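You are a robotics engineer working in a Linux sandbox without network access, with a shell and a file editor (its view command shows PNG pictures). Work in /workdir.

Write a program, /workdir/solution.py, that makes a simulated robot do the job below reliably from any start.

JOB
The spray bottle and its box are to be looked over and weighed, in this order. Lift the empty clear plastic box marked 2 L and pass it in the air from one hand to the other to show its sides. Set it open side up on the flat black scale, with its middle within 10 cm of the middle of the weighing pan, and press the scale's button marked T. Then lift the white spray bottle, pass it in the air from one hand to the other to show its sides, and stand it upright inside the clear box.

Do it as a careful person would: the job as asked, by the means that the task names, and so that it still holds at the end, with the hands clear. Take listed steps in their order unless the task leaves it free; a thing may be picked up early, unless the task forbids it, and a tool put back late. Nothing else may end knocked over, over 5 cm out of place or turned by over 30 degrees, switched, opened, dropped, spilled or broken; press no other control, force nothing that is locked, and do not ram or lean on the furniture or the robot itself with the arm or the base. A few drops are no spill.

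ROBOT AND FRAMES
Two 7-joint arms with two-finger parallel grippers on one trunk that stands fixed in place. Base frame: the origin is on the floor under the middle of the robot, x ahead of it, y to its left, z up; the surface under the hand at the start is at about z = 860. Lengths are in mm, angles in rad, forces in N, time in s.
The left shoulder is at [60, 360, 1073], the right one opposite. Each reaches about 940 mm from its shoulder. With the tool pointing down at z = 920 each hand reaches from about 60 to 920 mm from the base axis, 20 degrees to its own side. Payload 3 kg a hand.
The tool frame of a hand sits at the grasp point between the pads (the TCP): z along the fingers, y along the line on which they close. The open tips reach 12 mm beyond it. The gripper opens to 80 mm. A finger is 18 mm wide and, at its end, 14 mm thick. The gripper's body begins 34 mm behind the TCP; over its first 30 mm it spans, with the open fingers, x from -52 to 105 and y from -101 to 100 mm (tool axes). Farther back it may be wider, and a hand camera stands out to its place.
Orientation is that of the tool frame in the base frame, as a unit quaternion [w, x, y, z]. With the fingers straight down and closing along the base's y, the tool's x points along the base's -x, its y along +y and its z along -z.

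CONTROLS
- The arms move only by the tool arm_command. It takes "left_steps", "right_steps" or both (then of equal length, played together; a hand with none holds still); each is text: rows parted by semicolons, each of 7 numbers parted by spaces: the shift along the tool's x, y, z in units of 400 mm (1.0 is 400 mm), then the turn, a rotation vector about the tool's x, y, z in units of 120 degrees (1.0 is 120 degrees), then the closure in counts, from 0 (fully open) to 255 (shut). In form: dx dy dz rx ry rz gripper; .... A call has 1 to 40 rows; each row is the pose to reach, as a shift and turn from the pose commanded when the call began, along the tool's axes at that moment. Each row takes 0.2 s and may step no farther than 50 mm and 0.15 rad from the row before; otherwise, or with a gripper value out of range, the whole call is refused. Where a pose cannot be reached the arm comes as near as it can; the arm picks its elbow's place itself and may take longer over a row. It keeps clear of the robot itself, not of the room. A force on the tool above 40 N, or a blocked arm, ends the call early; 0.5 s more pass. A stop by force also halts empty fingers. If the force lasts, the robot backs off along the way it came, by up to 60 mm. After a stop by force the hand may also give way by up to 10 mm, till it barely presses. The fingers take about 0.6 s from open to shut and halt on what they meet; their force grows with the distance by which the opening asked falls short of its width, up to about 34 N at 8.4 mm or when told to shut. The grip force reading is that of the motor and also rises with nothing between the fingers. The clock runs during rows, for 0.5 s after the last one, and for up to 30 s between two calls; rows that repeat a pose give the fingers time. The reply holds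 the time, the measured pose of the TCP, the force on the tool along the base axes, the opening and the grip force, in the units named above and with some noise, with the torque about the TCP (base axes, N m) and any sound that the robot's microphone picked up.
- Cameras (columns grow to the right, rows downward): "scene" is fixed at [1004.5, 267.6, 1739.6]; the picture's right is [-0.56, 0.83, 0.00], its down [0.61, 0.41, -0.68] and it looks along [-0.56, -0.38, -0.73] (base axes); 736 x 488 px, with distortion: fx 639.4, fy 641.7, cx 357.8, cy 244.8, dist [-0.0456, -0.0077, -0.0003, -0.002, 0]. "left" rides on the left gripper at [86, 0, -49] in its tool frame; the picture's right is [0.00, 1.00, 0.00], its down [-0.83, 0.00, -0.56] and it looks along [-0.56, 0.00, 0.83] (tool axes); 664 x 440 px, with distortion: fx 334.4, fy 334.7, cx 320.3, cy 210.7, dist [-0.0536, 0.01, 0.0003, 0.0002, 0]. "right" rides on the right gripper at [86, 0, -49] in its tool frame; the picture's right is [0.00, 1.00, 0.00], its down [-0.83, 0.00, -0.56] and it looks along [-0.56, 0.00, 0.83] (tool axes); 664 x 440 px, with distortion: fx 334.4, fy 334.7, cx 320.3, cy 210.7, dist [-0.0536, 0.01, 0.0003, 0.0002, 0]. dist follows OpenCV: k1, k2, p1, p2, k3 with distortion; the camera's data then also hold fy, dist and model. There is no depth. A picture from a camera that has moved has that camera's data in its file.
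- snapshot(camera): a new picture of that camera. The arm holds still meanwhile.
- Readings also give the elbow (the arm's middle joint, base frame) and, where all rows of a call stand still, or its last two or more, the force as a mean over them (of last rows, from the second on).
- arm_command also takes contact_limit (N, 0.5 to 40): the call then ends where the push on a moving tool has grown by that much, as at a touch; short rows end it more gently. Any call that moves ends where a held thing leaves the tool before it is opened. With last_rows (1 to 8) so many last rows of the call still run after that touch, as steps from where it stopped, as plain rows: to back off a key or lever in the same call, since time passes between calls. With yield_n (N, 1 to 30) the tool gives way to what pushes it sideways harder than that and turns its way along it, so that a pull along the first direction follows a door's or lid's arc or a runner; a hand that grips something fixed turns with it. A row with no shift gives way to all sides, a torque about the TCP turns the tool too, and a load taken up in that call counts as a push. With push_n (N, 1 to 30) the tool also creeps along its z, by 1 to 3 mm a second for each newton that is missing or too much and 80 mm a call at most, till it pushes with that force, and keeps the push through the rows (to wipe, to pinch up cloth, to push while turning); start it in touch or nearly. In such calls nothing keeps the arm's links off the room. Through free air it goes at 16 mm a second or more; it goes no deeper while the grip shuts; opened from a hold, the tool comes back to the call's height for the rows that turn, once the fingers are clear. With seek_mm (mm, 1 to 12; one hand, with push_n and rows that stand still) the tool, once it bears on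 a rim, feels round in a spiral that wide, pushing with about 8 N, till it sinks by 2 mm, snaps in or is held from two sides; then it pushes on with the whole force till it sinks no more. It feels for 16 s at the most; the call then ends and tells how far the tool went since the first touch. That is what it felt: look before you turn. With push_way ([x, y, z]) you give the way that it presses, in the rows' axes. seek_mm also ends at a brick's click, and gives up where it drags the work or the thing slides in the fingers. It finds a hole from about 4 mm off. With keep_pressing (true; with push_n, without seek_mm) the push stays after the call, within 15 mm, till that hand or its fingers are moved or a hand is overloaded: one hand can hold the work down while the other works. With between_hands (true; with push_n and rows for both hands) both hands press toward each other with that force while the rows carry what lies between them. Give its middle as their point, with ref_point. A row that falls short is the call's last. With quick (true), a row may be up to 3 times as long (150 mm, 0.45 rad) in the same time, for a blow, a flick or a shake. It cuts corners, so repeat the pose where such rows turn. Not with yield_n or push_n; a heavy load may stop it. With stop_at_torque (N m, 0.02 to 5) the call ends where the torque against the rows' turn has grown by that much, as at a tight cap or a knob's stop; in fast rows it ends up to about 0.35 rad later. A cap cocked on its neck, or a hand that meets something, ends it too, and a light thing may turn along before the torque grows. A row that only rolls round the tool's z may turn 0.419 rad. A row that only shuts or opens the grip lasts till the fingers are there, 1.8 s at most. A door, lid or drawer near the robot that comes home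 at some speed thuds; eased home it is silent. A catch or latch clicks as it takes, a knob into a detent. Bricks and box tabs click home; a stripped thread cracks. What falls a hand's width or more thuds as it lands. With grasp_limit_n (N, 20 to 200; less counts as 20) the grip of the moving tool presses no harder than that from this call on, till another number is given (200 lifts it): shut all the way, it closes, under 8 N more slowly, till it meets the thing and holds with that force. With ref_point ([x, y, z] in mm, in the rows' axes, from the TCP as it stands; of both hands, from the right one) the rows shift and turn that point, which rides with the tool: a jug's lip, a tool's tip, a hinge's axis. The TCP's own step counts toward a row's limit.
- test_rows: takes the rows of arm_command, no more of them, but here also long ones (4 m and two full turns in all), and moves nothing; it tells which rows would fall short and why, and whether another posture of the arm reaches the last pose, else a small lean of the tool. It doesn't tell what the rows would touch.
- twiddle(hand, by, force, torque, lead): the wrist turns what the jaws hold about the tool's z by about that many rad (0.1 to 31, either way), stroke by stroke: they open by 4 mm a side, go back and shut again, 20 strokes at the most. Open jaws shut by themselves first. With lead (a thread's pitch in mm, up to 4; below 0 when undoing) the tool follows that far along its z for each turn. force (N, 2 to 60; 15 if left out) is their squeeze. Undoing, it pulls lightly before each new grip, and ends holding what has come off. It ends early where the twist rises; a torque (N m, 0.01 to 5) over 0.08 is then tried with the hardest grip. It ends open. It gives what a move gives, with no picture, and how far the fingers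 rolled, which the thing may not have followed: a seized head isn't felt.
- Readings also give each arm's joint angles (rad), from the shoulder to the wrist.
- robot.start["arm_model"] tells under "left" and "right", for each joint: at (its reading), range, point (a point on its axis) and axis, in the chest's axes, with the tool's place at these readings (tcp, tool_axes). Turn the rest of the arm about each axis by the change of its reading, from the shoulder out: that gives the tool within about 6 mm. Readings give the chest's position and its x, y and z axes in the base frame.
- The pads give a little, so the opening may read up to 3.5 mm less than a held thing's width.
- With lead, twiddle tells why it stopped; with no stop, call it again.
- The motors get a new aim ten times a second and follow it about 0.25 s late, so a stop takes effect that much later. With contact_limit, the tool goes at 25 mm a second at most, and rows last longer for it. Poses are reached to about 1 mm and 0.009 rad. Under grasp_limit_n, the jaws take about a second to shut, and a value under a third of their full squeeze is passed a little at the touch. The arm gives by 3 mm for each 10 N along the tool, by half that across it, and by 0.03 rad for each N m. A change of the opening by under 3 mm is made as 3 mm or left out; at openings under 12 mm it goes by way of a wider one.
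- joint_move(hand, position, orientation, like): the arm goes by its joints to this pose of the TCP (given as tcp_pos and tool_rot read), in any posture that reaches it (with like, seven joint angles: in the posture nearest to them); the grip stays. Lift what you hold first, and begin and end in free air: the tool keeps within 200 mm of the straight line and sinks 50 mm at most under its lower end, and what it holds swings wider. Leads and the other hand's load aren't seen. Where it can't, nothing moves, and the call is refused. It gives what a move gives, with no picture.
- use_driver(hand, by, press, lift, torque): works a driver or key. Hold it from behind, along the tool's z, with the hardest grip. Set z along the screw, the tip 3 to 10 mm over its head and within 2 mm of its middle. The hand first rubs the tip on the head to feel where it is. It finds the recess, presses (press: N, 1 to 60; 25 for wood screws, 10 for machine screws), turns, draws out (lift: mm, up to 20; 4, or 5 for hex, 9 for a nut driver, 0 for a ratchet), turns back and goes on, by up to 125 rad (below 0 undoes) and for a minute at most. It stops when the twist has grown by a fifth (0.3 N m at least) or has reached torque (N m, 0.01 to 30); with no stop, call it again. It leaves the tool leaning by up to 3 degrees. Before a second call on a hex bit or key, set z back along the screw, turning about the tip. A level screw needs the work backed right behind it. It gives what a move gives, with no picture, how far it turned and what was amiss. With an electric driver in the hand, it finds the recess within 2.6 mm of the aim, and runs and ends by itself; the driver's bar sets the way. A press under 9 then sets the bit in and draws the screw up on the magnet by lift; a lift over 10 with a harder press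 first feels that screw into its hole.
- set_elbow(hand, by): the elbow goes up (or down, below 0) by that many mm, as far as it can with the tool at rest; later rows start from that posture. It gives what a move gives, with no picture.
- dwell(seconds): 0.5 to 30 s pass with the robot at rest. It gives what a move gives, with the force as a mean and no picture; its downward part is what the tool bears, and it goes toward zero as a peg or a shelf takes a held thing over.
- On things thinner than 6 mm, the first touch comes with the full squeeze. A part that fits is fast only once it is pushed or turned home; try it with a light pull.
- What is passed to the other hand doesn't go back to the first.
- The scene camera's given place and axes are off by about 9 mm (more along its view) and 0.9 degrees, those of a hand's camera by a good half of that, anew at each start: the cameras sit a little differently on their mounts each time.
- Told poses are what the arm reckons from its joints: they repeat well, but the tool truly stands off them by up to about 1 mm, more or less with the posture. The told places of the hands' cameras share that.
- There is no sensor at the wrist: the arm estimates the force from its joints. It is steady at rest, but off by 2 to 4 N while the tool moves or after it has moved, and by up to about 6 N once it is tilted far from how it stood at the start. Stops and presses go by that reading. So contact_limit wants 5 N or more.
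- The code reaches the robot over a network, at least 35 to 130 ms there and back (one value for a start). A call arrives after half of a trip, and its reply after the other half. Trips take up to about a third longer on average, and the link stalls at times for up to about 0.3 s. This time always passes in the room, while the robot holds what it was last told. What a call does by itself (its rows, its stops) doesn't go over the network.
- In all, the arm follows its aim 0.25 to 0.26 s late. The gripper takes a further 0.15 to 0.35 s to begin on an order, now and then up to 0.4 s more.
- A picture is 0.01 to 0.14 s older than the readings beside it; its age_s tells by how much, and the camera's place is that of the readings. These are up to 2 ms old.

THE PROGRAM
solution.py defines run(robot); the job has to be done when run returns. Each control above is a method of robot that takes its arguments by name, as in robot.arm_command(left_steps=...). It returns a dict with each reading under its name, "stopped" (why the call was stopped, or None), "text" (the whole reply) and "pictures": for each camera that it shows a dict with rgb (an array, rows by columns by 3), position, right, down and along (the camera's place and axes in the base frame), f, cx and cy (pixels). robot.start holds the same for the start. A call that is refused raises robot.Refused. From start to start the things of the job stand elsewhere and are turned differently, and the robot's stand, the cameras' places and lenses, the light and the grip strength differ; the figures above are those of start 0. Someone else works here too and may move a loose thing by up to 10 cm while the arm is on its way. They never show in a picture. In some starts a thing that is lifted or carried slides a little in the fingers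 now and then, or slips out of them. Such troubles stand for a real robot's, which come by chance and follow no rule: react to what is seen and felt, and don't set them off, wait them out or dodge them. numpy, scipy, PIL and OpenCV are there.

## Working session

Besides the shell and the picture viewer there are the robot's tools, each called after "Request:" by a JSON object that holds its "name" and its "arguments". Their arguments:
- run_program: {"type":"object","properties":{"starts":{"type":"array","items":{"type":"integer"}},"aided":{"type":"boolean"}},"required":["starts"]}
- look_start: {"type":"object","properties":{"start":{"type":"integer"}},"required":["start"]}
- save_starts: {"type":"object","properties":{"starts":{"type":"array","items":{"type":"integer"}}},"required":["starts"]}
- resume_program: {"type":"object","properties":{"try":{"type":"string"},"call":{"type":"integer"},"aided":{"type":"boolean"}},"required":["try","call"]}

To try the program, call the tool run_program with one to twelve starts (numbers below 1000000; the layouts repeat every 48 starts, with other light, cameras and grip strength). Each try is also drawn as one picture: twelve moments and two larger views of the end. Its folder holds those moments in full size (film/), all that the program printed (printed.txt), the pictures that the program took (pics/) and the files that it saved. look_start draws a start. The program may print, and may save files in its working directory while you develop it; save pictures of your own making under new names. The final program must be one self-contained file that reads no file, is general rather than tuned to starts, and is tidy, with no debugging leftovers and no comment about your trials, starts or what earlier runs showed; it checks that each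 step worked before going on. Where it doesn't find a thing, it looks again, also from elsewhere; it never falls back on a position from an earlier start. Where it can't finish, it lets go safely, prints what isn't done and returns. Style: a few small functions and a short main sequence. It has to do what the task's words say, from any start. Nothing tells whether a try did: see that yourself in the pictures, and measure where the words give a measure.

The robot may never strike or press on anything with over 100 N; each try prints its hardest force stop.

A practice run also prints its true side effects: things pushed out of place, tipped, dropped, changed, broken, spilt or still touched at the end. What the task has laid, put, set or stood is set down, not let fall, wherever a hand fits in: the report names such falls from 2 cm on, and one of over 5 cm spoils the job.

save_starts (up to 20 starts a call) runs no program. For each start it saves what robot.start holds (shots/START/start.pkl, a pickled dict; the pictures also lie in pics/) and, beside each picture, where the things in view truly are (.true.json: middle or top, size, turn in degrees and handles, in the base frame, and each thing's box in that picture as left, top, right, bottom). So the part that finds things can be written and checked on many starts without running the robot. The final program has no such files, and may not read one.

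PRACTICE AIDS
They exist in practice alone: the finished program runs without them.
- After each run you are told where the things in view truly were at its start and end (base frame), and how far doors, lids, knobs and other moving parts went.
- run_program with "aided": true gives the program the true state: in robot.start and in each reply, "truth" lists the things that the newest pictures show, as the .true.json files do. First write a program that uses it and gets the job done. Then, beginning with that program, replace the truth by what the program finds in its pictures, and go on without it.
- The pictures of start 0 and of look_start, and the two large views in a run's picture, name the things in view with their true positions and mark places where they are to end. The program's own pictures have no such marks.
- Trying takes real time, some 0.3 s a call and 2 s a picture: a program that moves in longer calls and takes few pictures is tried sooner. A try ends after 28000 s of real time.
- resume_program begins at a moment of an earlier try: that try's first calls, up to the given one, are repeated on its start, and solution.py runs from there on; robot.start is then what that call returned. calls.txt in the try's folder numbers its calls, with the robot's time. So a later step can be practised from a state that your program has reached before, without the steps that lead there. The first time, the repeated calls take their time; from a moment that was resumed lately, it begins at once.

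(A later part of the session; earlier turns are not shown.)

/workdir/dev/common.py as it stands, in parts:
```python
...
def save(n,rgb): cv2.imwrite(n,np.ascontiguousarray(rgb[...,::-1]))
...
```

```bash
cd /workdir; cat dev/main.py
```

```text
"""Pass the clear box from hand to hand, tare it on the scale, then pass the spray bottle and stand it in the box.

Poses are 4x4 matrices in the base frame, lengths are in mm and headings in degrees.
"""
from collections import namedtuple
from itertools import combinations

import cv2
import numpy as np
from numpy.linalg import inv, norm
from scipy.ndimage import gaussian_filter1d
from scipy.optimize import least_squares
from scipy.spatial.transform import Rotation

HANDS = ("left", "right")
OTHER = {"left": "right", "right": "left"}
SIDE = {"left": 1, "right": -1}
TABLE = 860.0
TRAVEL = 1270.0         # height at which a hand clears everything on the table
LOW = 45                # height at which things are carried over the bare table
PAN, BOX_FLOOR = 18, 4  # heights over the foot of the scale and of the box
REACH = 60              # pixels searched on either side of an expected edge
SEEN = 0.33             # edge support from which an outline counts as found


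class Trouble(Exception):
    """A step did not work out and has to be tried again."""


# ---------------------------------------------------------------- geometry

def frame(point=(0, 0, 0), turn=(0, 0, 0)):
    """Pose from a point and a rotation vector."""
    pose = np.eye(4)
    pose[:3, :3], pose[:3, 3] = Rotation.from_rotvec(np.radians(turn)).as_matrix(), point
    return pose


def level(point, yaw=0):
    return frame(point, (0, 0, yaw))


def tool(point, yaw=0, lean=0, roll=0):
    """Hand pose with the fingers down, then leaning toward the heading yaw and rolled sideways."""
    return level(point, yaw) @ frame(turn=(0, -lean, 0)) @ frame(turn=(roll, 0, 0)) @ frame(turn=(0, 180, 0))


def place(pose, points):
    return np.asarray(points, float) @ pose[:3, :3].T + pose[:3, 3]


def raised(pose, by):
    return frame((0, 0, by)) @ pose


def backed(pose, by):
    return pose @ frame((0, 0, -by))


def turn_of(pose):
    return np.degrees(Rotation.from_matrix(pose[:3, :3]).as_rotvec())


def heading(vector):
    return np.degrees(np.arctan2(vector[1], vector[0]))


def wrap(angle):
    return (angle + 180) % 360 - 180


def near(a, b, mm, degrees):
    return norm(a[:3, 3] - b[:3, 3]) < mm and norm(turn_of(inv(a) @ b)) < degrees


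def facing(box, yaw):
    """Of the two equal poses of the box, the one whose long axis points nearer to yaw."""
    return box if abs(wrap(heading(box[:, 0]) - yaw)) <= 90 else box @ level((0, 0, 0), 180)


def viewpoint(point, yaw, pitch, distance):
    """Hand pose whose camera looks at a point along the heading yaw, pitched down."""
    return tool(point, yaw, 56 - pitch) @ frame((0.56 * distance - 86, 0, 49 - 0.83 * distance))


def wrist(hand, pose):
    """Heading of a hand pose, unwrapped about the middle of the wrist's range, and its offset from that middle."""
    middle = heading(pose[:2, 3] - (60, 360 * SIDE[hand])) - 45 * SIDE[hand]
    offset = wrap(heading(pose[:, 1]) - 90 - middle)
    return middle + offset, offset


def between(hand, a, b, share):
    """Pose on the way from a to b, turning the way round that the wrist allows."""
    u, v = wrist(hand, a)[0], wrist(hand, b)[0]
    lean_a, lean_b = inv(level(a[:3, 3], u)) @ a, inv(level(b[:3, 3], v)) @ b
    point = a[:3, 3] + (b[:3, 3] - a[:3, 3]) * share
    return level(point, u + (v - u) * share) @ lean_a @ frame(turn=turn_of(inv(lean_a) @ lean_b) * share)


# ---------------------------------------------------------------- the things

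def slab(half_x, half_y, radius, heights, x=0, y=0):
    """Corners of a rounded rectangle at each of the heights."""
    arc = np.radians(np.concatenate([np.linspace(a, a + 90, 5) for a in (0, 90, 180, 270)]))
    signs = np.repeat([(1, 1), (-1, 1), (-1, -1), (1, -1)], 5, axis=0)
    outline = signs * (half_x - radius, half_y - radius) + radius * np.c_[np.cos(arc), np.sin(arc)] + (x, y)
    return np.vstack([np.c_[outline, np.full(20, z)] for z in heights])


def prism(profile, half_y):
    return np.array([(x, y, z) for x, z in profile for y in (-half_y, half_y)], float)


def ring(half_x, half_y, radius, height, x=0):
    """Evenly spaced points round a rounded rectangle."""
    corners = slab(half_x, half_y, radius, [height, height], x)[:21]
    along = np.r_[0, np.cumsum(norm(np.diff(corners, axis=0), axis=1))]
    return np.column_stack([np.interp(np.arange(0, along[-1], 14), along, c) for c in corners.T])


# Weights on the logarithms of red, green and blue by which a part stands out from what is round it.
PALE, TEAL, DARK, LIGHT = (-0.5, 0, 1.5), (-1, 0.5, 0.5), (-1, 0, 0), (0, 1, 0)

# parts: convex pieces with their colours. probes: (cue, points at one height, weight) for the coarse search,
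# which tries the yaws. floors: the heights at which it can come to stand.
Thing = namedtuple("Thing", "name parts probes yaws floors")
BOX = Thing("box",
            [(slab(126, 85, 48, [74, 82]), PALE), (np.vstack([slab(99, 61, 30, [1]), slab(114, 74, 36, [74])]), PALE),
             (slab(116, 46, 7, [27, 74]), PALE)],
            [("pale", ring(121, 81, 42, 82), 1), ("pale", ring(128, 88, 48, 82), -1)],
            range(0, 180, 4), (TABLE, TABLE + PAN))
SCALE = Thing("scale",  # the origin lies under the middle of the pan
              [(np.vstack([slab(106.5, 80.5, 20, [7], -19.5), slab(109.5, 83.5, 20, [PAN], -19.5)]), DARK),
               (slab(12.5, 30.3, 1, [PAN], -103.5), LIGHT)],
              [("dark", ring(105.5, 79.5, 16, PAN, -19.5), 1), ("dark", ring(113.5, 87.5, 24, PAN, -19.5), -1),
               ("dark", ring(9, 27, 2, PAN, -103.5), -0.5)],
              range(0, 360, 4), (TABLE,))
BOTTLE = Thing("bottle",  # x points along the nozzle
               [(np.vstack([slab(52, 29, 28, [3, 95]), slab(46, 26, 25, [118]), slab(18, 16, 16, [170])]), PALE),
                (slab(14, 14, 14, [170, 207]), PALE), (slab(16, 16, 16, [207, 226]), TEAL),
                (prism([(-35, 238), (-30, 257), (-22, 265), (45, 269), (47, 249), (15, 238), (-15, 236)], 11), PALE),
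                (prism([(-35, 238), (-37, 228), (-33, 225), (-15, 236)], 11), PALE),
                (slab(6, 7.5, 2, [252, 267], 53), TEAL)],
               [("teal", [(0, 0, 216)], 0.6), ("teal", [(53, 0, 260)], 0.6), ("teal", [(41, 0, 225)], 0.2),
                ("white", [(x, 0, 258) for x in (-20, 0, 20, 38)], 0.4), ("white", [(0, 0, 185)], 0.1),
                ("white", [(-20, 0, 135), (20, 0, 135)], 0.2)],
               range(0, 360, 8), (TABLE, TABLE + PAN + BOX_FLOOR))
BUTTON = (-104, -55, 21)

# pose: the hand in the thing's frame. widths: the openings that a good hold gives.
# play: how far the thing may shift along and turn about the hand's axes while it is held.
Grasp = namedtuple("Grasp", "name thing pose widths play")
WALL, HEAD = ((1.2, 24), (5, 2, 5, 2, 3, 2)), ((19, 29), (4, 0.7, 4, 0.3, 3, 0.3))
BOX_END = Grasp("end", BOX, tool((117, 0, 60), -90, 0, -12), *WALL)
BOX_SIDE = Grasp("side", BOX, tool((-35, 70, 58), 0, 0, -12), *WALL)
# The bottle hangs steadily only from its head, so both hands share that when it is passed.
HEAD_TOP = [Grasp("top", BOTTLE, tool((0, 0, 246), yaw), *HEAD) for yaw in (0, 180)]
HEAD_FRONT = Grasp("front", BOTTLE, tool((19, 0, 251), 180, 25), *HEAD)
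HEAD_BACK = Grasp("back", BOTTLE, tool((-17, 0, 249), 0, 70), *HEAD)


# ---------------------------------------------------------------- seeing

def sample(image, pixels, mode=cv2.INTER_LINEAR):
    return cv2.remap(image, np.float32(pixels), None, mode)


def table_grid(cell, height=TABLE):
    x, y = np.mgrid[250:1020:cell, -820:700:cell]
    return np.dstack([x, y, np.full(x.shape, height)])


class View:
    """A picture of a hand camera, with the hand's own fingers masked out."""

    def __init__(self, hand, picture, tcp, opening, mount):
        self.hand, self.tcp, self.opening, self.told = hand, tcp, opening, np.eye(4)
        self.told[:3] = np.column_stack([picture[key] for key in ("right", "down", "along", "position")])
        self.lens = (picture["f"], picture["fy"]), (picture["cx"], picture["cy"]), picture["dist"]
        self.log = cv2.GaussianBlur(np.log(np.float32(picture["rgb"]) + 20), (0, 0), 0.8)
        self.seat(mount)

    def seat(self, mount):
        """Apply the correction for how the camera sits on its mount."""
        self.pose, self.clear = self.told @ mount, np.ones(self.log.shape[:2], np.float32)
        half = self.opening / 2
        finger = np.vstack([slab(11, 10, 1, [14], y=half + 8), slab(13, 24, 1, [-34], y=half + 22)])
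        for side in (1, -1):
            self.hide(place(self.tcp, finger * (1, side, 1)))

    def hide(self, points):
        cv2.fillConvexPoly(self.clear, cv2.convexHull(np.int32(self.project(points))), 0)

    def project(self, points):
        focal, centre, dist = self.lens
        local = place(inv(self.pose), points)
        flat = np.clip(local[..., :2] / np.maximum(local[..., 2:], 1e-3), -1.6, 1.6)
        r2 = (flat ** 2).sum(-1, keepdims=True)
        return np.float32(flat * (1 + dist[0] * r2 + dist[1] * r2 ** 2) * focal + centre)

    def cue(self, name):
        """Map of a colour, or of the inner (+) and outer (-) sides of pale or dark edges."""
        red, green, blue = self.log.transpose(2, 0, 1)
        if name == "teal":
            found = np.clip(np.minimum(green - red, blue - red + 0.1) * 5 - 0.75, 0, 1) * (abs(blue - green) < 0.35)
        elif name == "white":
            found = np.clip((blue - red + 0.35) * 6, 0, 1) * np.clip((red - 4.3) * 3, 0, 1) - 0.3
        else:
            shade = self.log @ np.float32(PALE if name == "pale" else DARK)
            found = np.tanh((shade - cv2.GaussianBlur(shade, (0, 0), 5)) * 12)
        return np.float32(found * self.clear)


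def table_texture(view, grid):
    """The table top as if seen from straight above, and where the view covers it."""
    pixels = view.project(grid)
    grey = sample(view.log.mean(2), pixels)
    covered = cv2.erode(np.uint8(sample(view.clear, pixels) > 0.99), np.ones((41, 41), np.uint8))
    return cv2.GaussianBlur(grey, (0, 0), 0.7) - cv2.GaussianBlur(grey, (0, 0), 6), covered


def matches(first, second):
    """Pairs of cells at which two table textures show the same mark."""
    shared = np.pad((first[1] & second[1])[45:-45, 45:-45], 45)
    corners = cv2.goodFeaturesToTrack(np.clip(first[0], -0.1, 0.1), 250, 0.002, 14, mask=shared, blockSize=9)
    pairs = []
    for col, row in [] if corners is None else np.int32(corners[:, 0]):
        patch, area = first[0][row - 14:row + 15, col - 14:col + 15], second[0][row - 44:row + 45, col - 44:col + 45]
        score = cv2.matchTemplate(area, patch, cv2.TM_CCOEFF_NORMED)
        i, j = np.unravel_index(score.argmax(), score.shape)
        if score[i, j] > 0.7 and 0 < i < 60 and 0 < j < 60:
            cuts = score[i - 1:i + 2, j], score[i, j - 1:j + 2]
            fine = [(c - a) / (4 * b - 2 * a - 2 * c + 1e-9) for a, b, c in cuts]
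            pairs.append([(row, col, 0), (row + i - 30 + fine[0], col + j - 30 + fine[1], 0)])
    return np.reshape(pairs, (-1, 2, 3))


def calibrate(views):
    """Mount corrections of both cameras that make all views agree about the marks on the table."""
    grid = table_grid(1)
    textures = {view: table_texture(view, grid) for view in views}
    pairs = []
    for both in combinations(views, 2):
        marks = matches(*map(textures.get, both)) + grid[0, 0]
        pairs.append([(view, place(inv(view.pose), marks[:, k])) for k, view in enumerate(both)])

    def mounts(x):
        return {hand: frame(part[:3], part[3:]) for hand, part in zip(HANDS, x.reshape(2, 6))}

    def misses(x):
        out, mount = [x / np.tile([12, 12, 12, 1, 1, 1], 2)], mounts(x)
        for pair in pairs:
            spots, slopes = [], []
            for view, rays in pair:
                camera = view.told @ mount[view.hand]
                rays = rays @ camera[:3, :3].T
                slopes.append((rays[:, 0] + 1j * rays[:, 1]) / rays[:, 2])
                spots.append(complex(*camera[:2, 3]) + slopes[-1] * (TABLE - camera[2, 3]))
            # A mark above the table misses only along the parallax, so its miss across it still counts.
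            miss = (spots[0] - spots[1]) * np.exp(-1j * np.angle(slopes[0] - slopes[1]))
            out += [miss.real, miss.imag]
        return np.concatenate(out)

    x = np.zeros(12)
    for scale, loss in ((6, "cauchy"), (3, "cauchy"), (1.5, "cauchy"), (0.7, "arctan")):
        x = least_squares(misses, x, loss=loss, f_scale=scale).x
    if np.mean(abs(misses(x)) < 0.5) < 0.2:
        raise Trouble("the cameras disagree about the table")
    return mounts(x)


def candidates(views, thing, height, cell=3):
    """The likeliest poses of a thing that stands at the given height."""
    cues = {name: [view.cue(name) for view in views] for name in {probe[0] for probe in thing.probes}}
    layers = []
    for name, points, weight in thing.probes:
        grid = table_grid(cell, height + points[0][2])
        layer = sum(sample(cue, view.project(grid)) for view, cue in zip(views, cues[name]))
        layers += [(layer * weight / len(points), point) for point in points]
    peaks = []
    for yaw in thing.yaws:
        turn = level((0, 0, 0), yaw)[:2, :3] / cell
        score = sum(np.roll(layer, -np.int32(np.round(turn @ point)), (0, 1)) for layer, point in layers)
        peaks.append((score.max(), level((*grid.reshape(-1, 3)[score.argmax(), :2], height), yaw)))
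    poses = []
    for _, pose in sorted(peaks, key=lambda peak: -peak[0]):
        if not any(near(pose, other, 20, 14) for other in poses):
            poses.append(pose)
    return poses[:4]


def edges(view, parts, pose):
    """How outline points shift with the pose, the edge strength along their normals, and the share in view."""
    labels, rows = np.zeros_like(view.clear), []
    far_first = sorted(parts, key=lambda p: (p[1] != DARK, -norm(place(pose, p[0].mean(0)) - view.pose[:3, 3])))
    for label, (corners, colour) in enumerate(far_first, 1):
        pixels = view.project(place(pose, corners))
        hull = cv2.convexHull(pixels, returnPoints=False)[:, 0]
        cv2.fillConvexPoly(labels, np.int32(np.round(pixels[hull])), label)
        for a, b in zip(hull, np.roll(hull, -1)):
            du, dv = pixels[b] - pixels[a]
            length = np.hypot(du, dv)
            count = int(length / (3 if colour == TEAL else 6) + 0.6)
            spots = [corners[a] + (corners[b] - corners[a]) * (i + 0.5) / count for i in range(count)]
            rows += [(*spot, dv / length, -du / length, label, *colour) for spot in spots]
    if not rows:
        return np.zeros((0, 6)), np.zeros((0, 2 * REACH + 1)), 0
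    points, normals, label, colour = np.split(np.array(rows), [3, 5, 6], axis=1)
    pixels = view.project(place(pose, points))
    lines = pixels[:, None] + normals[:, None] * np.arange(-REACH - 1, REACH + 2)[:, None]
    inner, outer = sample(labels, lines[:, [REACH - 1, REACH + 3]], cv2.INTER_NEAREST).T
    clear = sample(view.clear, lines) > 0.99
< truncated lines 314-447 >
...stopped"])
        for hand in exact:
            if not near(self.tcp(hand), goals[hand], 9, 4):
                raise Trouble(f"the {hand} hand did not get to its place")

    def jaws(self, hand, opening):
        if opening:
            self.held.pop(hand, None)
        self.closure[hand] = round(255 * (1 - opening / 80))
        self.send({hand: [self.aim[hand]] * 4})

    def close_on(self, hand, grasp, pose):
        """Go gently from just behind a grasp onto the thing at this pose and take hold of it."""
        self.move({hand: pose @ grasp.pose}, 15, [hand], contact_limit=14)
        self.jaws(hand, 0)
        if not grasp.widths[0] < self.state[hand + "_opening"] < grasp.widths[1]:
            raise Trouble(f"the {hand} hand missed the {grasp.thing.name}")
        self.held[hand] = grasp

    def carry(self, hand, pose, step=28, **options):
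        """Take what the hand holds to a pose."""
        self.move({hand: pose @ self.held[hand].pose}, step, [] if options else [hand], **options)

    def lift(self, hand, height):
        """Raise what the hand holds to at least this height over the table."""
        self.carry(hand, raised(self.carried(hand), max(0, TABLE + height - self.carried(hand)[2, 3])), 20)

    def let_go(self, hand, opening=80):
        self.jaws(hand, opening)
        self.move({hand: raised(backed(self.aim[hand], 110), 10)}, 25)

    def rise(self, hand):
        if self.aim[hand][2, 3] < TRAVEL - 60:
            self.move({hand: raised(self.aim[hand], TRAVEL - self.aim[hand][2, 3])})

    def rest(self, hand):
        self.rise(hand)
        self.closure[hand] = 0
        self.move({hand: tool((440, 370 * SIDE[hand], TRAVEL + 30))})

    def withdraw(self):
        """Bring the empty hands away from whatever they are at."""
        hands = [hand for hand in HANDS if hand not in self.held]
        for hand in hands:
            if self.aim[hand][2, 3] < TRAVEL - 5:
                self.let_go(hand)
        for hand in hands:
            self.rest(hand)


# ---------------------------------------------------------------- skills

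STATIONS = [((480, 330, 1260), -50, -12), ((470, 230, 1310), 0, -18), ((520, 210, 1230), 45, -12),
            ((560, 480, 1330), -20, -15), ((600, 180, 1340), -30, -5), ((400, 260, 1360), 15, -25)]


def look_round(rig, stations):
    """Views of the empty hands from stations over the table, mirrored for the right hand."""
    hands, views = [hand for hand in HANDS if hand not in rig.held], []
    for hand in hands:
        rig.rise(hand)
    for (x, y, z), yaw, lean in stations:
        rig.move({hand: tool((x, y * SIDE[hand], z), yaw * SIDE[hand], lean) for hand in hands})
        views += [rig.view(hand) for hand in hands]
    return views


def look_over(rig, pose):
    """A view onto the surroundings of a pose, by the nearest empty hand."""
    rig.withdraw()
    hand = max(set(HANDS) - set(rig.held), key=lambda hand: SIDE[hand] * pose[1, 3])
    way = pose[:2, 3] - (60, 300 * SIDE[hand])
    lean = heading((420, norm(way) - 350)) - 34
    rig.move({hand: level((60, 300 * SIDE[hand], 0), heading(way)) @ tool((430, 0, 1320), 0, lean)})
    return [rig.view(hand)]


def find(rig, thing, views=()):
    """Find a standing thing: in the given views, from above its last place, or by looking round."""
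    last = rig.at.get(thing.name)
    for look in (lambda: views, lambda: [] if last is None else look_over(rig, last),
                 lambda: look_round(rig, STATIONS[:3]), lambda: look_round(rig, STATIONS[3:])):
        pose = detect(look(), thing, (TABLE,) if last is None else thing.floors)
        if pose is not None:
            rig.at[thing.name] = pose
            return
    raise Trouble(f"the {thing.name} is not to be seen standing anywhere")


def still_there(rig, thing, views):
    """Whether the views show a thing where it was last known. Either way its pose is brought up to date."""
    pose = lies_at(views, thing, rig.at[thing.name])
    if pose is None:
        find(rig, thing, views)
        return False
    rig.at[thing.name] = pose
    return True


def check_hold(rig, hand, views):
    """Measure in the views how the thing sits in the fingers now; tells whether they show it."""
    grasp = rig.held[hand]
    for slack in (1, (3, 1, 3, 1, 4, 1)):
        pose, backing, _ = fit(views, grasp.thing, rig.carried(hand), np.multiply(grasp.play, slack), rig.tcp(hand))
        if backing > SEEN + 0.1:
            break
    if backing > SEEN:
        rig.held[hand] = grasp._replace(pose=inv(pose) @ rig.tcp(hand))
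    return backing > SEEN


def hold_at(rig, hand, pose, watch):
    """Hold the thing at a pose however it has slid, as the other hand sees it from the viewpoint watch or beside it."""
    for _ in range(3):
        rig.carry(hand, pose)
        rig.move({OTHER[hand]: watch})
        views = [rig.view(OTHER[hand])]
        seen = check_hold(rig, hand, views)
        if not seen:
            watch = pose @ level((0, 0, 0), 15 * SIDE[hand]) @ inv(pose) @ watch
        elif near(rig.carried(hand), pose, 10, 3.5):
            break
    if not seen:
        raise Trouble(f"the {rig.held[hand].thing.name} is not to be seen in the {hand} hand")
    return views


def pick(rig, hand, choose, watched=False):
    """Lift a thing by the grasp that choose gives for its place, looking again on the way in case it is moved.

    A pick is watched by the other hand where the hand's own camera cannot take in the whole thing.
    """
    watcher = OTHER[hand] if watched else hand
    rig.rise(watcher)
    for yaw in (70, 90, 50, 80):
        grasp, pose = choose()
        name, close_by = grasp.thing.name, backed(pose @ grasp.pose, 120)
        rig.at[name], watch = pose, viewpoint(place(pose, (0, 0, 100)), yaw * SIDE[hand], 45, 450)
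        rig.rise(hand)
        for stage in (raised(close_by, TRAVEL - close_by[2, 3]), close_by, backed(close_by, -65)):
            rig.move({hand: stage, watcher: watch} if watched else {hand: stage})
            if not still_there(rig, grasp.thing, [rig.view(watcher)]):
                break
        else:
            rig.close_on(hand, grasp, rig.at[name])
            rig.carry(hand, raised(rig.at[name], LOW), 12)
            return rig.rest(OTHER[hand])
    raise Trouble(f"the {name} keeps being elsewhere than it was seen")


def hand_over(rig, giver, grasp, pose, watch):
    """Pass the thing in the air; the taker has it once the giver's fingers are open."""
    taker = OTHER[giver]
    rig.lift(giver, pose[2, 3] - TABLE)
    hold_at(rig, giver, pose, watch)
    rig.move({taker: backed(rig.carried(giver) @ grasp.pose, 90)}, exact=[taker])
    rig.close_on(taker, grasp, rig.carried(giver))
    rig.let_go(giver)


def set_down(rig, hand, pose, opening=80):
    """Lower the thing until it bears on what is under it, and let go. It bears early if it has slid in the fingers."""
    name = rig.held[hand].thing.name
    for limit, early in ((6, 6), (9, 32)):
        rig.carry(hand, raised(pose, -12), 6, contact_limit=limit)
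        if rig.carried(hand)[2, 3] < pose[2, 3] + early:
            rig.at[name] = pose
            return rig.let_go(hand, opening)
    rig.carry(hand, raised(rig.carried(hand), 40), 15)
    raise Trouble(f"something is in the way under the {name}")


def shift_bottle(rig, hand, goal):
    """Unless it stands about there, move the bottle by its head to the goal on the table."""
    def choose():
        def cost(grasp):
            (start, off_start), (end, off_end) = (wrist(hand, p @ grasp.pose) for p in (rig.at["bottle"], goal))
            return abs(end - start) + 1000 * (max(abs(off_start), abs(off_end)) > 150)
        return min(HEAD_TOP, key=cost), rig.at["bottle"]

    if hand not in rig.held:
        if near(rig.at["bottle"], goal, 110, 25):
            return
        pick(rig, hand, choose)
    gaps = norm(np.linspace(rig.carried(hand)[:2, 3], goal[:2, 3]) - rig.at["box"][:2, 3], axis=1)
    height = 125 if gaps.min() < min(200, gaps[0] - 5) else LOW
    rig.lift(hand, height)
    rig.carry(hand, raised(goal, height))
    rig.carry(hand, raised(goal, LOW), 20)
    set_down(rig, hand, goal)
    still_there(rig, BOTTLE, [rig.view(hand)])


# ---------------------------------------------------------------- the job

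def meeting(rig, y, yaw, height=100):
    """A pose over the bare strip of table in front of the scale, where the hands meet."""
    return level((rig.at["scale"][0, 3] - 290, y, TABLE + height), yaw)


def box_place(rig):
    """The box's pose on the pan: aslant, so that the button stays free and the left hand reaches in lengthwise."""
    return rig.at["scale"] @ level((5, 28, PAN), 125)


def bottle_in_box(rig):
    return norm((rig.at["bottle"] - rig.at["box"])[:2, 3]) < 80


def survey(rig):
    """find the scale, the box and the bottle"""
    rig.mount = dict.fromkeys(HANDS, np.eye(4))
    views = look_round(rig, STATIONS[:4])
    rig.mount = calibrate(views)
    for view in views:
        view.seat(rig.mount[view.hand])
    for thing in (SCALE, BOX, BOTTLE):
        find(rig, thing, views)
    rig.at["wait"] = level(bare_spot(views, rig.at["scale"][:3, 3] - (260, 400, 0)), 250)


def clear_way(rig):
    """stand the bottle out of the way to the scale"""
    shift_bottle(rig, "right", rig.at["wait"])
    rig.rest("right")


def pass_box(rig):
    """pass the box from the left hand to the right"""
    if "right" in rig.held:
        return
    if "left" not in rig.held:
        pick(rig, "left", lambda: (BOX_END, facing(rig.at["box"], 70)), watched=True)
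    pose = meeting(rig, 30, 90)
    hand_over(rig, "left", BOX_SIDE, pose, viewpoint(place(pose, (-10, 0, 82)), 90, 62, 270))


def set_box(rig):
    """set the box on the scale"""
    if "left" in rig.held:
        shift_bottle(rig, "left", meeting(rig, -80, 270, 0))
    if "right" not in rig.held:
        pick(rig, "right", lambda: (BOX_SIDE, facing(rig.at["box"], 100)), watched=True)
    rig.rise("left")
    watch = viewpoint(place(rig.at["scale"], (0, 10, 80)), -52, 42, 500)
    rig.move({"left": watch})
    if not still_there(rig, SCALE, [rig.view("left")]):
        raise Trouble("the scale was not where it had been")
    hold_at(rig, "right", raised(box_place(rig), 50), watch)
    set_down(rig, "right", box_place(rig), 60)
    check_box(rig, [rig.view("left")])
    rig.rest("left")


def check_box(rig, views):
    """The box has to be at its place on the pan, or it is set and tared anew."""
    still_there(rig, BOX, views)
    rig.at["box"] = facing(rig.at["box"], heading(box_place(rig)[:, 0]))
    if not near(rig.at["box"], box_place(rig), 25, 12):
        rig.done -= {set_box, press_tare}
        raise Trouble("the box is not at its place on the scale")


def press_tare(rig):
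    """press T"""
    def on_button(height):
        return rig.at["scale"] @ tool(np.add(BUTTON, (0, 0, height)), 35, 14) @ frame((-9, 0, -12))

    def display():
        rig.move({"right": backed(on_button(0), 115)})
        view = rig.view("right")
        view.hide(place(rig.at["box"], BOX.parts[1][0]))
        if not still_there(rig, SCALE, [view]):
            check_box(rig, look_over(rig, rig.at["box"]))
            raise Trouble("the scale was not where it had been")
        return shows_weight(view, rig.at["scale"])

    rig.closure["right"] = 255
    weighed = display()
    for depth in (6, 8, 11):
        rig.move({"right": on_button(8)}, 25, ["right"], contact_limit=14)
        rig.move({"right": on_button(-depth)}, 2, contact_limit=3 * depth)
        clicked = "click" in rig.state["text"]
        if not display() and (clicked or weighed):
            return rig.rest("right")
    raise Trouble("the scale did not go to zero")


def pass_bottle(rig):
    """pass the bottle from the right hand to the left"""
    if "left" in rig.held:
        return
    if not rig.holds("right", HEAD_FRONT):
        shift_bottle(rig, "right", rig.at["wait"])
        pick(rig, "right", lambda: (HEAD_FRONT, rig.at["bottle"]))
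        rig.carry("right", meeting(rig, -80, 270, LOW))
    pose = meeting(rig, -80, 270)
    hand_over(rig, "right", HEAD_BACK, pose, viewpoint(place(pose, (0, 0, 160)), -45, 30, 370))
    rig.rest("right")


def stand_bottle(rig):
    """stand the bottle in the box"""
    if not rig.holds("left", HEAD_BACK):
        if not bottle_in_box(rig):
            shift_bottle(rig, "left", meeting(rig, -80, 270, 0))
        pick(rig, "left", lambda: (HEAD_BACK, rig.at["bottle"]), watched=True)
    rig.lift("left", 140)
    rig.carry("left", meeting(rig, 20, 270, 140))
    watch = viewpoint(place(rig.at["scale"], (0, 30, 190)), 48, 42, 400)
    rig.move({"right": watch})
    check_box(rig, [rig.view("right")])
    rig.move({"right": watch})
    spot = rig.at["box"] @ level((20, 0, BOX_FLOOR), 188)
    views = hold_at(rig, "left", raised(spot, 115), watch)
    if lies_at(views, BOX, rig.at["box"]) is None:
        raise Trouble("the box was not where it had been")
    hold_at(rig, "left", raised(spot, 30), watch)
    set_down(rig, "left", spot)


def check_end(rig):
    """see the bottle upright in the box, with the hands clear"""
    rig.rest("left")
    rig.move({"right": viewpoint(place(rig.at["scale"], (0, 30, 190)), 48, 42, 400)})
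    still_there(rig, BOTTLE, [rig.view("right")])
    if not bottle_in_box(rig):
        rig.done.discard(stand_bottle)
        raise Trouble("the bottle stands outside the box")
    rig.withdraw()


JOB = (survey, clear_way, pass_box, set_box, press_tare, pass_bottle, stand_bottle, check_end)


def recover(rig):
    """Clear the empty hands and find again what has slipped out."""
    rig.withdraw()
    while rig.lost:
        find(rig, rig.lost[-1])
        rig.lost.pop()


def give_up(rig):
    """Set down what is held and say what is left undone."""
    try:
        for hand, grasp in list(rig.held.items()):
            spot = meeting(rig, 30, 90, 0) if grasp.thing is BOX else meeting(rig, -80, 270, 0)
            rig.carry(hand, raised(spot, max(LOW, rig.carried(hand)[2, 3] - TABLE)), contact_limit=14)
            rig.carry(hand, raised(spot, -12), 6, contact_limit=8)
            rig.let_go(hand)
        rig.withdraw()
    except (Trouble, rig.robot.Refused) as why:
        print("Could not clear the hands:", why)
    print("Not done:", "; ".join(step.__doc__ for step in JOB if step not in rig.done))


def run(robot):
    rig, troubles, unsettled = Rig(robot), 0, False
    while len(rig.done) < len(JOB):
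        step = next(step for step in JOB if step not in rig.done)
        try:
            if unsettled:
                recover(rig)
            step(rig)
            rig.done.add(step)
            unsettled = False
        except (Trouble, robot.Refused) as why:
            print(f"Trouble while trying to {step.__doc__}: {why}")
            troubles, unsettled = troubles + 1, True
            if troubles == 8:
                return give_up(rig)
    print("Done: the bottle stands in the tared box on the scale.")
```

```bash
cd /workdir; sed -n 310,450p dev/main.py
```

```text
    pixels = view.project(place(pose, points))
    lines = pixels[:, None] + normals[:, None] * np.arange(-REACH - 1, REACH + 2)[:, None]
    inner, outer = sample(labels, lines[:, [REACH - 1, REACH + 3]], cv2.INTER_NEAREST).T
    clear = sample(view.clear, lines) > 0.99
    visible = (inner == label[:, 0]) & ((outer == 0) | (colour != PALE).any(1)) & clear[:, REACH + 1]
    shade = (sample(view.log, lines) * colour[:, None]).sum(2)
    strength = np.tanh(8 * np.maximum(shade[:, :-2] - shade[:, 2:], 0)) * clear[:, :-2] * clear[:, 2:]
    shifts = [((view.project(place(pose @ frame(d[:3], d[3:]), points)) - pixels) * normals).sum(1) for d in np.eye(6)]
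    return np.column_stack(shifts)[visible], strength[visible], clear[:, REACH + 1].mean()


def support(strength):
    """How much stronger the edges are on an outline than beside it."""
    on, *beside = (strength[:, REACH + k - 2:REACH + k + 3].max(1).mean() for k in (0, -24, -16, -9, 9, 16, 24))
    return on - np.mean(beside)


def fit(views, thing, pose, spread=(9, 9, 0, 0, 0, 8), about=None):
    """Lay a thing's outline on the edges in the views; gives its pose, its support, and that in the fullest view.

    spread is how far it may have shifted along and turned about the axes of the frame about.
    """
    about = pose if about is None else about
    own = inv(about) @ pose
    parts = [(place(own, corners), colour) for corners, colour in thing.parts]
    random, spread = np.random.default_rng(0), np.add(spread, 1e-4)
    scatter, moved = np.diag(spread ** 2), np.zeros(6)
    for blur in (7, 6, 5, 4, 3, 2.5, 2, 1.5, 1, 1, 1):
        found = [edges(view, parts, about) for view in views]
        shifts, strength = (np.vstack([each[k] for each in found]) for k in (0, 1))
        if len(shifts) < 45:
            return pose, 0, 0
        soft = gaussian_filter1d(strength, blur) * max(1, blur / 1.5)
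        tries = random.multivariate_normal(np.zeros(6), scatter, 1500)
        columns = np.clip(np.int32(np.round(tries @ shifts.T)) + REACH, 0, 2 * REACH)
        score = soft[np.arange(len(soft)), columns].mean(1) - 0.003 * (((moved + tries) / spread) ** 2).sum(1)
        best = tries[np.argsort(-score)[:50]]
        step = best.mean(0)
        scatter, moved = 1.8 * np.cov(best.T) + np.outer(step, step) / 2, moved + step
        about = about @ frame(step[:3], step[3:])
    return about @ own, support(strength), max(support(rows) * share ** 2 for _, rows, share in found if len(rows))


def lies_at(views, thing, known):
    """The refined pose of a thing if the views show it about where it was known, else None."""
    pose, backing, _ = fit(views, thing, known)
    return pose if backing > SEEN and near(pose, known, 14, 10) else None


def detect(views, thing, heights):
    """The pose of a standing thing anywhere in the views, or None."""
    fits = [fit(views, thing, pose) for height in heights if views for pose in candidates(views, thing, height)]
    pose, overall, fullest = max(fits, key=lambda f: f[1] + f[2], default=(None, 0, 0))
    return pose if overall > SEEN + 0.05 and fullest > SEEN + 0.12 else None


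def bare_spot(views, wish):
    """The place near the wished one where the table is most evenly coloured."""
    disc = np.vstack([ring(r, r, r, 0) for r in range(10, 100, 15)])

    def clutter(spot):
        seen = [(view, view.project(spot + disc[None])) for view in views]
        spreads = [np.std(sample(view.log, pixels) @ PALE) for view, pixels in seen if sample(view.clear, pixels).all()]
        return min(spreads, default=0.3) + norm(spot - wish) / 500

    return min((wish + (x, y, 0) for x in (-40, 0, 40) for y in (-80, -40, 0, 40, 80)), key=clutter)


def shows_weight(view, scale):
    """Whether the display has a figure in its first place, which is blank at zero."""
    face = np.array([[(x, y, PAN) for y in range(-25, 26)] for x in range(-112, -94)])
    shade = sample(view.log, view.project(place(scale, face)))[..., 1]
    return np.percentile(shade, 80) - np.percentile(shade[:, -7:], 15) > 0.15


# ---------------------------------------------------------------- moving

class Rig:
    """The robot, with what is known about the things and the job."""

    def __init__(self, robot):
        self.robot, self.state = robot, dict(robot.start)
        self.aim = {hand: self.tcp(hand) for hand in HANDS}
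        self.closure = dict.fromkeys(HANDS, 0)
        self.mount = dict.fromkeys(HANDS, np.eye(4))
        self.held = {}  # hand -> Grasp
        self.at = {}    # name -> pose, for the things and for the bottle's waiting place
        self.lost = []  # things that slipped out and have to be looked for
        self.done = set()

    def tcp(self, hand):
        pose = frame(self.state[hand + "_tcp_pos"])
        pose[:3, :3] = Rotation.from_quat(np.roll(self.state[hand + "_tool_rot"], -1)).as_matrix()
        return pose

    def carried(self, hand):
        return self.tcp(hand) @ inv(self.held[hand].pose)

    def holds(self, hand, grasp):
        return hand in self.held and self.held[hand].name == grasp.name

    def view(self, hand):
        picture = self.robot.snapshot(camera=hand)["pictures"][hand]
        return View(hand, picture, self.tcp(hand), self.state[hand + "_opening"], self.mount[hand])

    def send(self, paths, **options):
        """Play hand poses as rows; tells whether they ran to their end."""
        for hand, path in paths.items():
            steps = [inv(self.aim[hand]) @ pose for pose in path]
            rows = [" ".join(f"{v:.5f}" for v in (*step[:3, 3] / 400, *turn_of(step) / 120)) for step in steps]
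            options[hand + "_steps"] = ";".join(f"{row} {self.closure[hand]}" for row in rows)
        self.state.update(self.robot.arm_command(**options))
        for hand, path in paths.items():
            arrived = not self.state["stopped"] and near(self.tcp(hand), path[-1], 3, 1.2)
            self.aim[hand] = path[-1] if arrived else self.tcp(hand)
        for hand, grasp in list(self.held.items()):
            if self.state[hand + "_opening"] < grasp.widths[0] * 0.7:
                self.at[grasp.thing.name] = self.carried(hand)
                self.lost.append(self.held.pop(hand).thing)
                raise Trouble(f"the {grasp.thing.name} slipped out of the {hand} hand")
        return not self.state["stopped"]

    def move(self, goals, step=40, exact=(), **options):
        """Take hands to poses in eased rows. The exact hands have to arrive; only a contact limit may stop the move."""
        if all(near(self.aim[hand], goal, 1, 0.3) for hand, goal in goals.items()):
            return
        size = 0
        for hand, goal in goals.items():
            way = [between(hand, self.aim[hand], goal, share) for share in np.linspace(0, 1, 9)]
            for part in (inv(a) @ b for a, b in zip(way, way[1:])):
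                size = max(size, 8 * norm(part[:3, 3]) / step, 8 * norm(turn_of(part)) / 7.3)
        count = int(np.ceil(size)) + 4
        pace = np.minimum(np.minimum(np.arange(1, count + 1), np.arange(count, 0, -1)), 3)
        shares = np.cumsum(pace) / pace.sum()
        calls = [{hand: [between(hand, self.aim[hand], goal, share) for share in shares[k:k + 22]]
                  for hand, goal in goals.items()} for k in range(0, count, 22)]
        if not all(self.send(paths, **options) for paths in calls) and "contact_limit" not in options:
            raise Trouble(self.state["stopped"])
        for hand in exact:
            if not near(self.tcp(hand), goals[hand], 9, 4):
                raise Trouble(f"the {hand} hand did not get to its place")
```

```bash
cd /workdir; ls runs/019_start93 runs/019_start93/pics runs/019_start93/film | head -120
```

```text
runs/019_start93:
calls.txt
film
film.png
pics
printed.txt
solution.py

runs/019_start93/film:
00_0s.png
01_33s.png
02_54s.png
03_75s.png
04_94s.png
05_114s.png
06_128s.png
07_151s.png
08_183s.png
09_219s.png
10_260s.png
11_300s.png

runs/019_start93/pics:
000_left.json
000_left.png
000_right.json
000_right.png
000_scene.json
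000_scene.png
005_left.json
005_left.png
006_right.json
006_right.png
008_left.json
008_left.png
009_right.json
009_right.png
012_left.json
012_left.png
013_right.json
013_right.png
015_left.json
015_left.png
016_right.json
016_right.png
020_right.json
020_right.png
022_right.json
022_right.png
024_right.json
024_right.png
036_right.json
036_right.png
040_right.json
040_right.png
043_right.json
043_right.png
045_right.json
045_right.png
056_right.json
056_right.png
058_right.json
058_right.png
060_right.json
060_right.png
070_right.json
070_right.png
072_right.json
072_right.png
074_right.json
074_right.png
093_left.json
093_left.png
095_right.json
095_right.png
097_right.json
097_right.png
100_right.json
100_right.png
110_right.json
110_right.png
119_left.json
119_left.png
122_left.json
122_left.png
126_left.json
126_left.png
130_right.json
130_right.png
135_right.json
135_right.png
139_right.json
139_right.png
142_right.json
142_right.png
144_right.json
144_right.png
152_left.json
152_left.png
164_right.json
164_right.png
166_right.json
166_right.png
168_right.json
168_right.png
175_right.json
175_right.png
```

View /workdir/runs/019_start93/film.png

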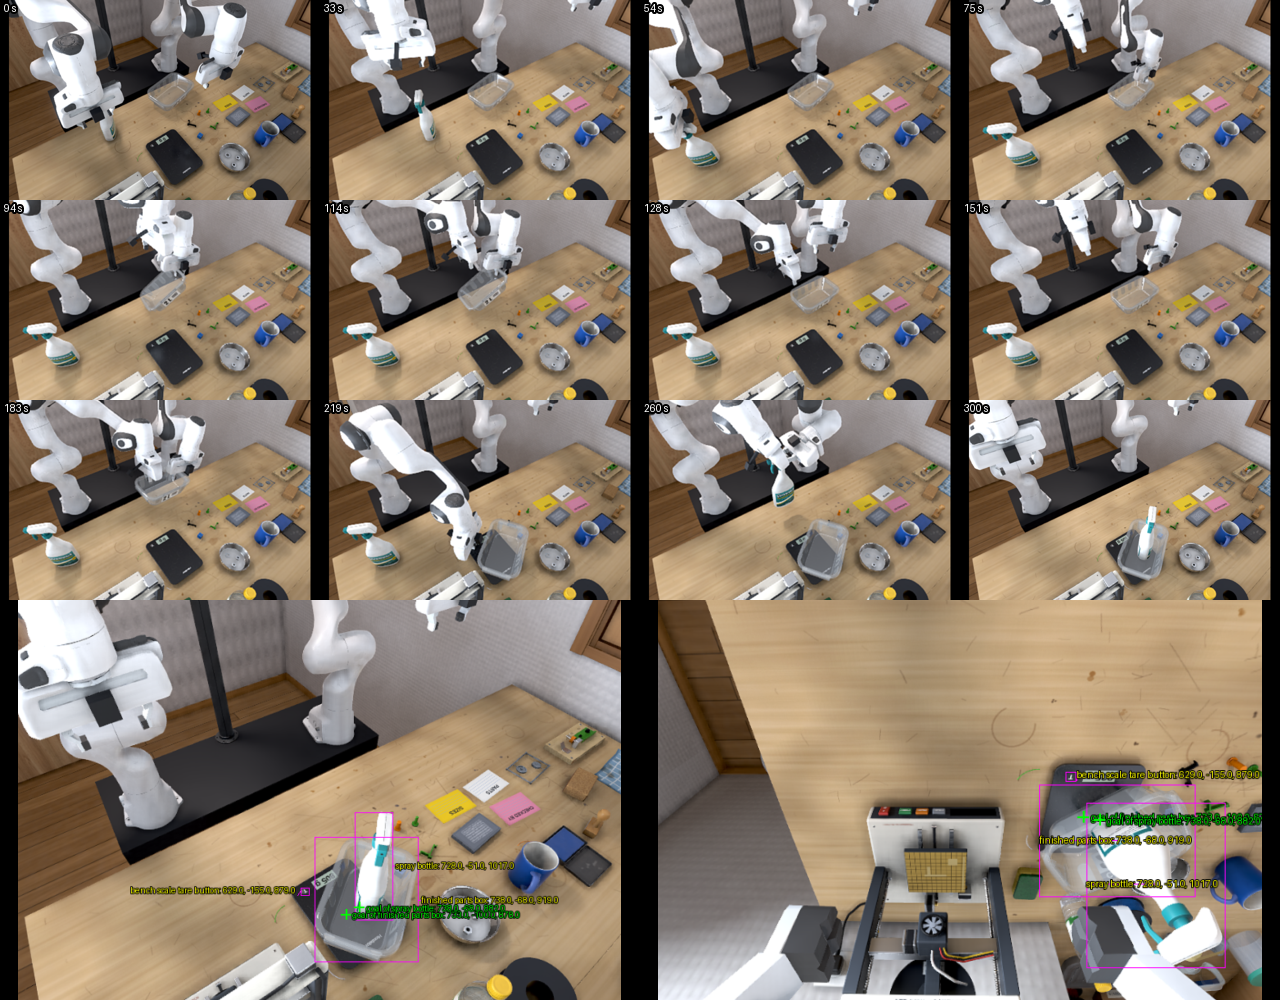

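```bash
cd /workdir; python3 -c "
from PIL import Image
import glob
fs=['043_right','045_right','056_right','058_right','060_right','070_right','072_right','074_right','093_left']
ims=[Image.open(f'runs/019_start93/pics/{f}.png').convert('RGB') for f in fs]
W,H=ims[0].size
m=Image.new('RGB',(W*3,H*3))
from PIL import ImageDraw
for i,im in enumerate(ims):
    d=ImageDraw.Draw(im); d.text((5,5),fs[i],fill=(255,0,0))
    m.paste(im,((i%3)*W,(i//3)*H))
m.save('/tmp/m93.png')
"
```

```text
(no output)
```

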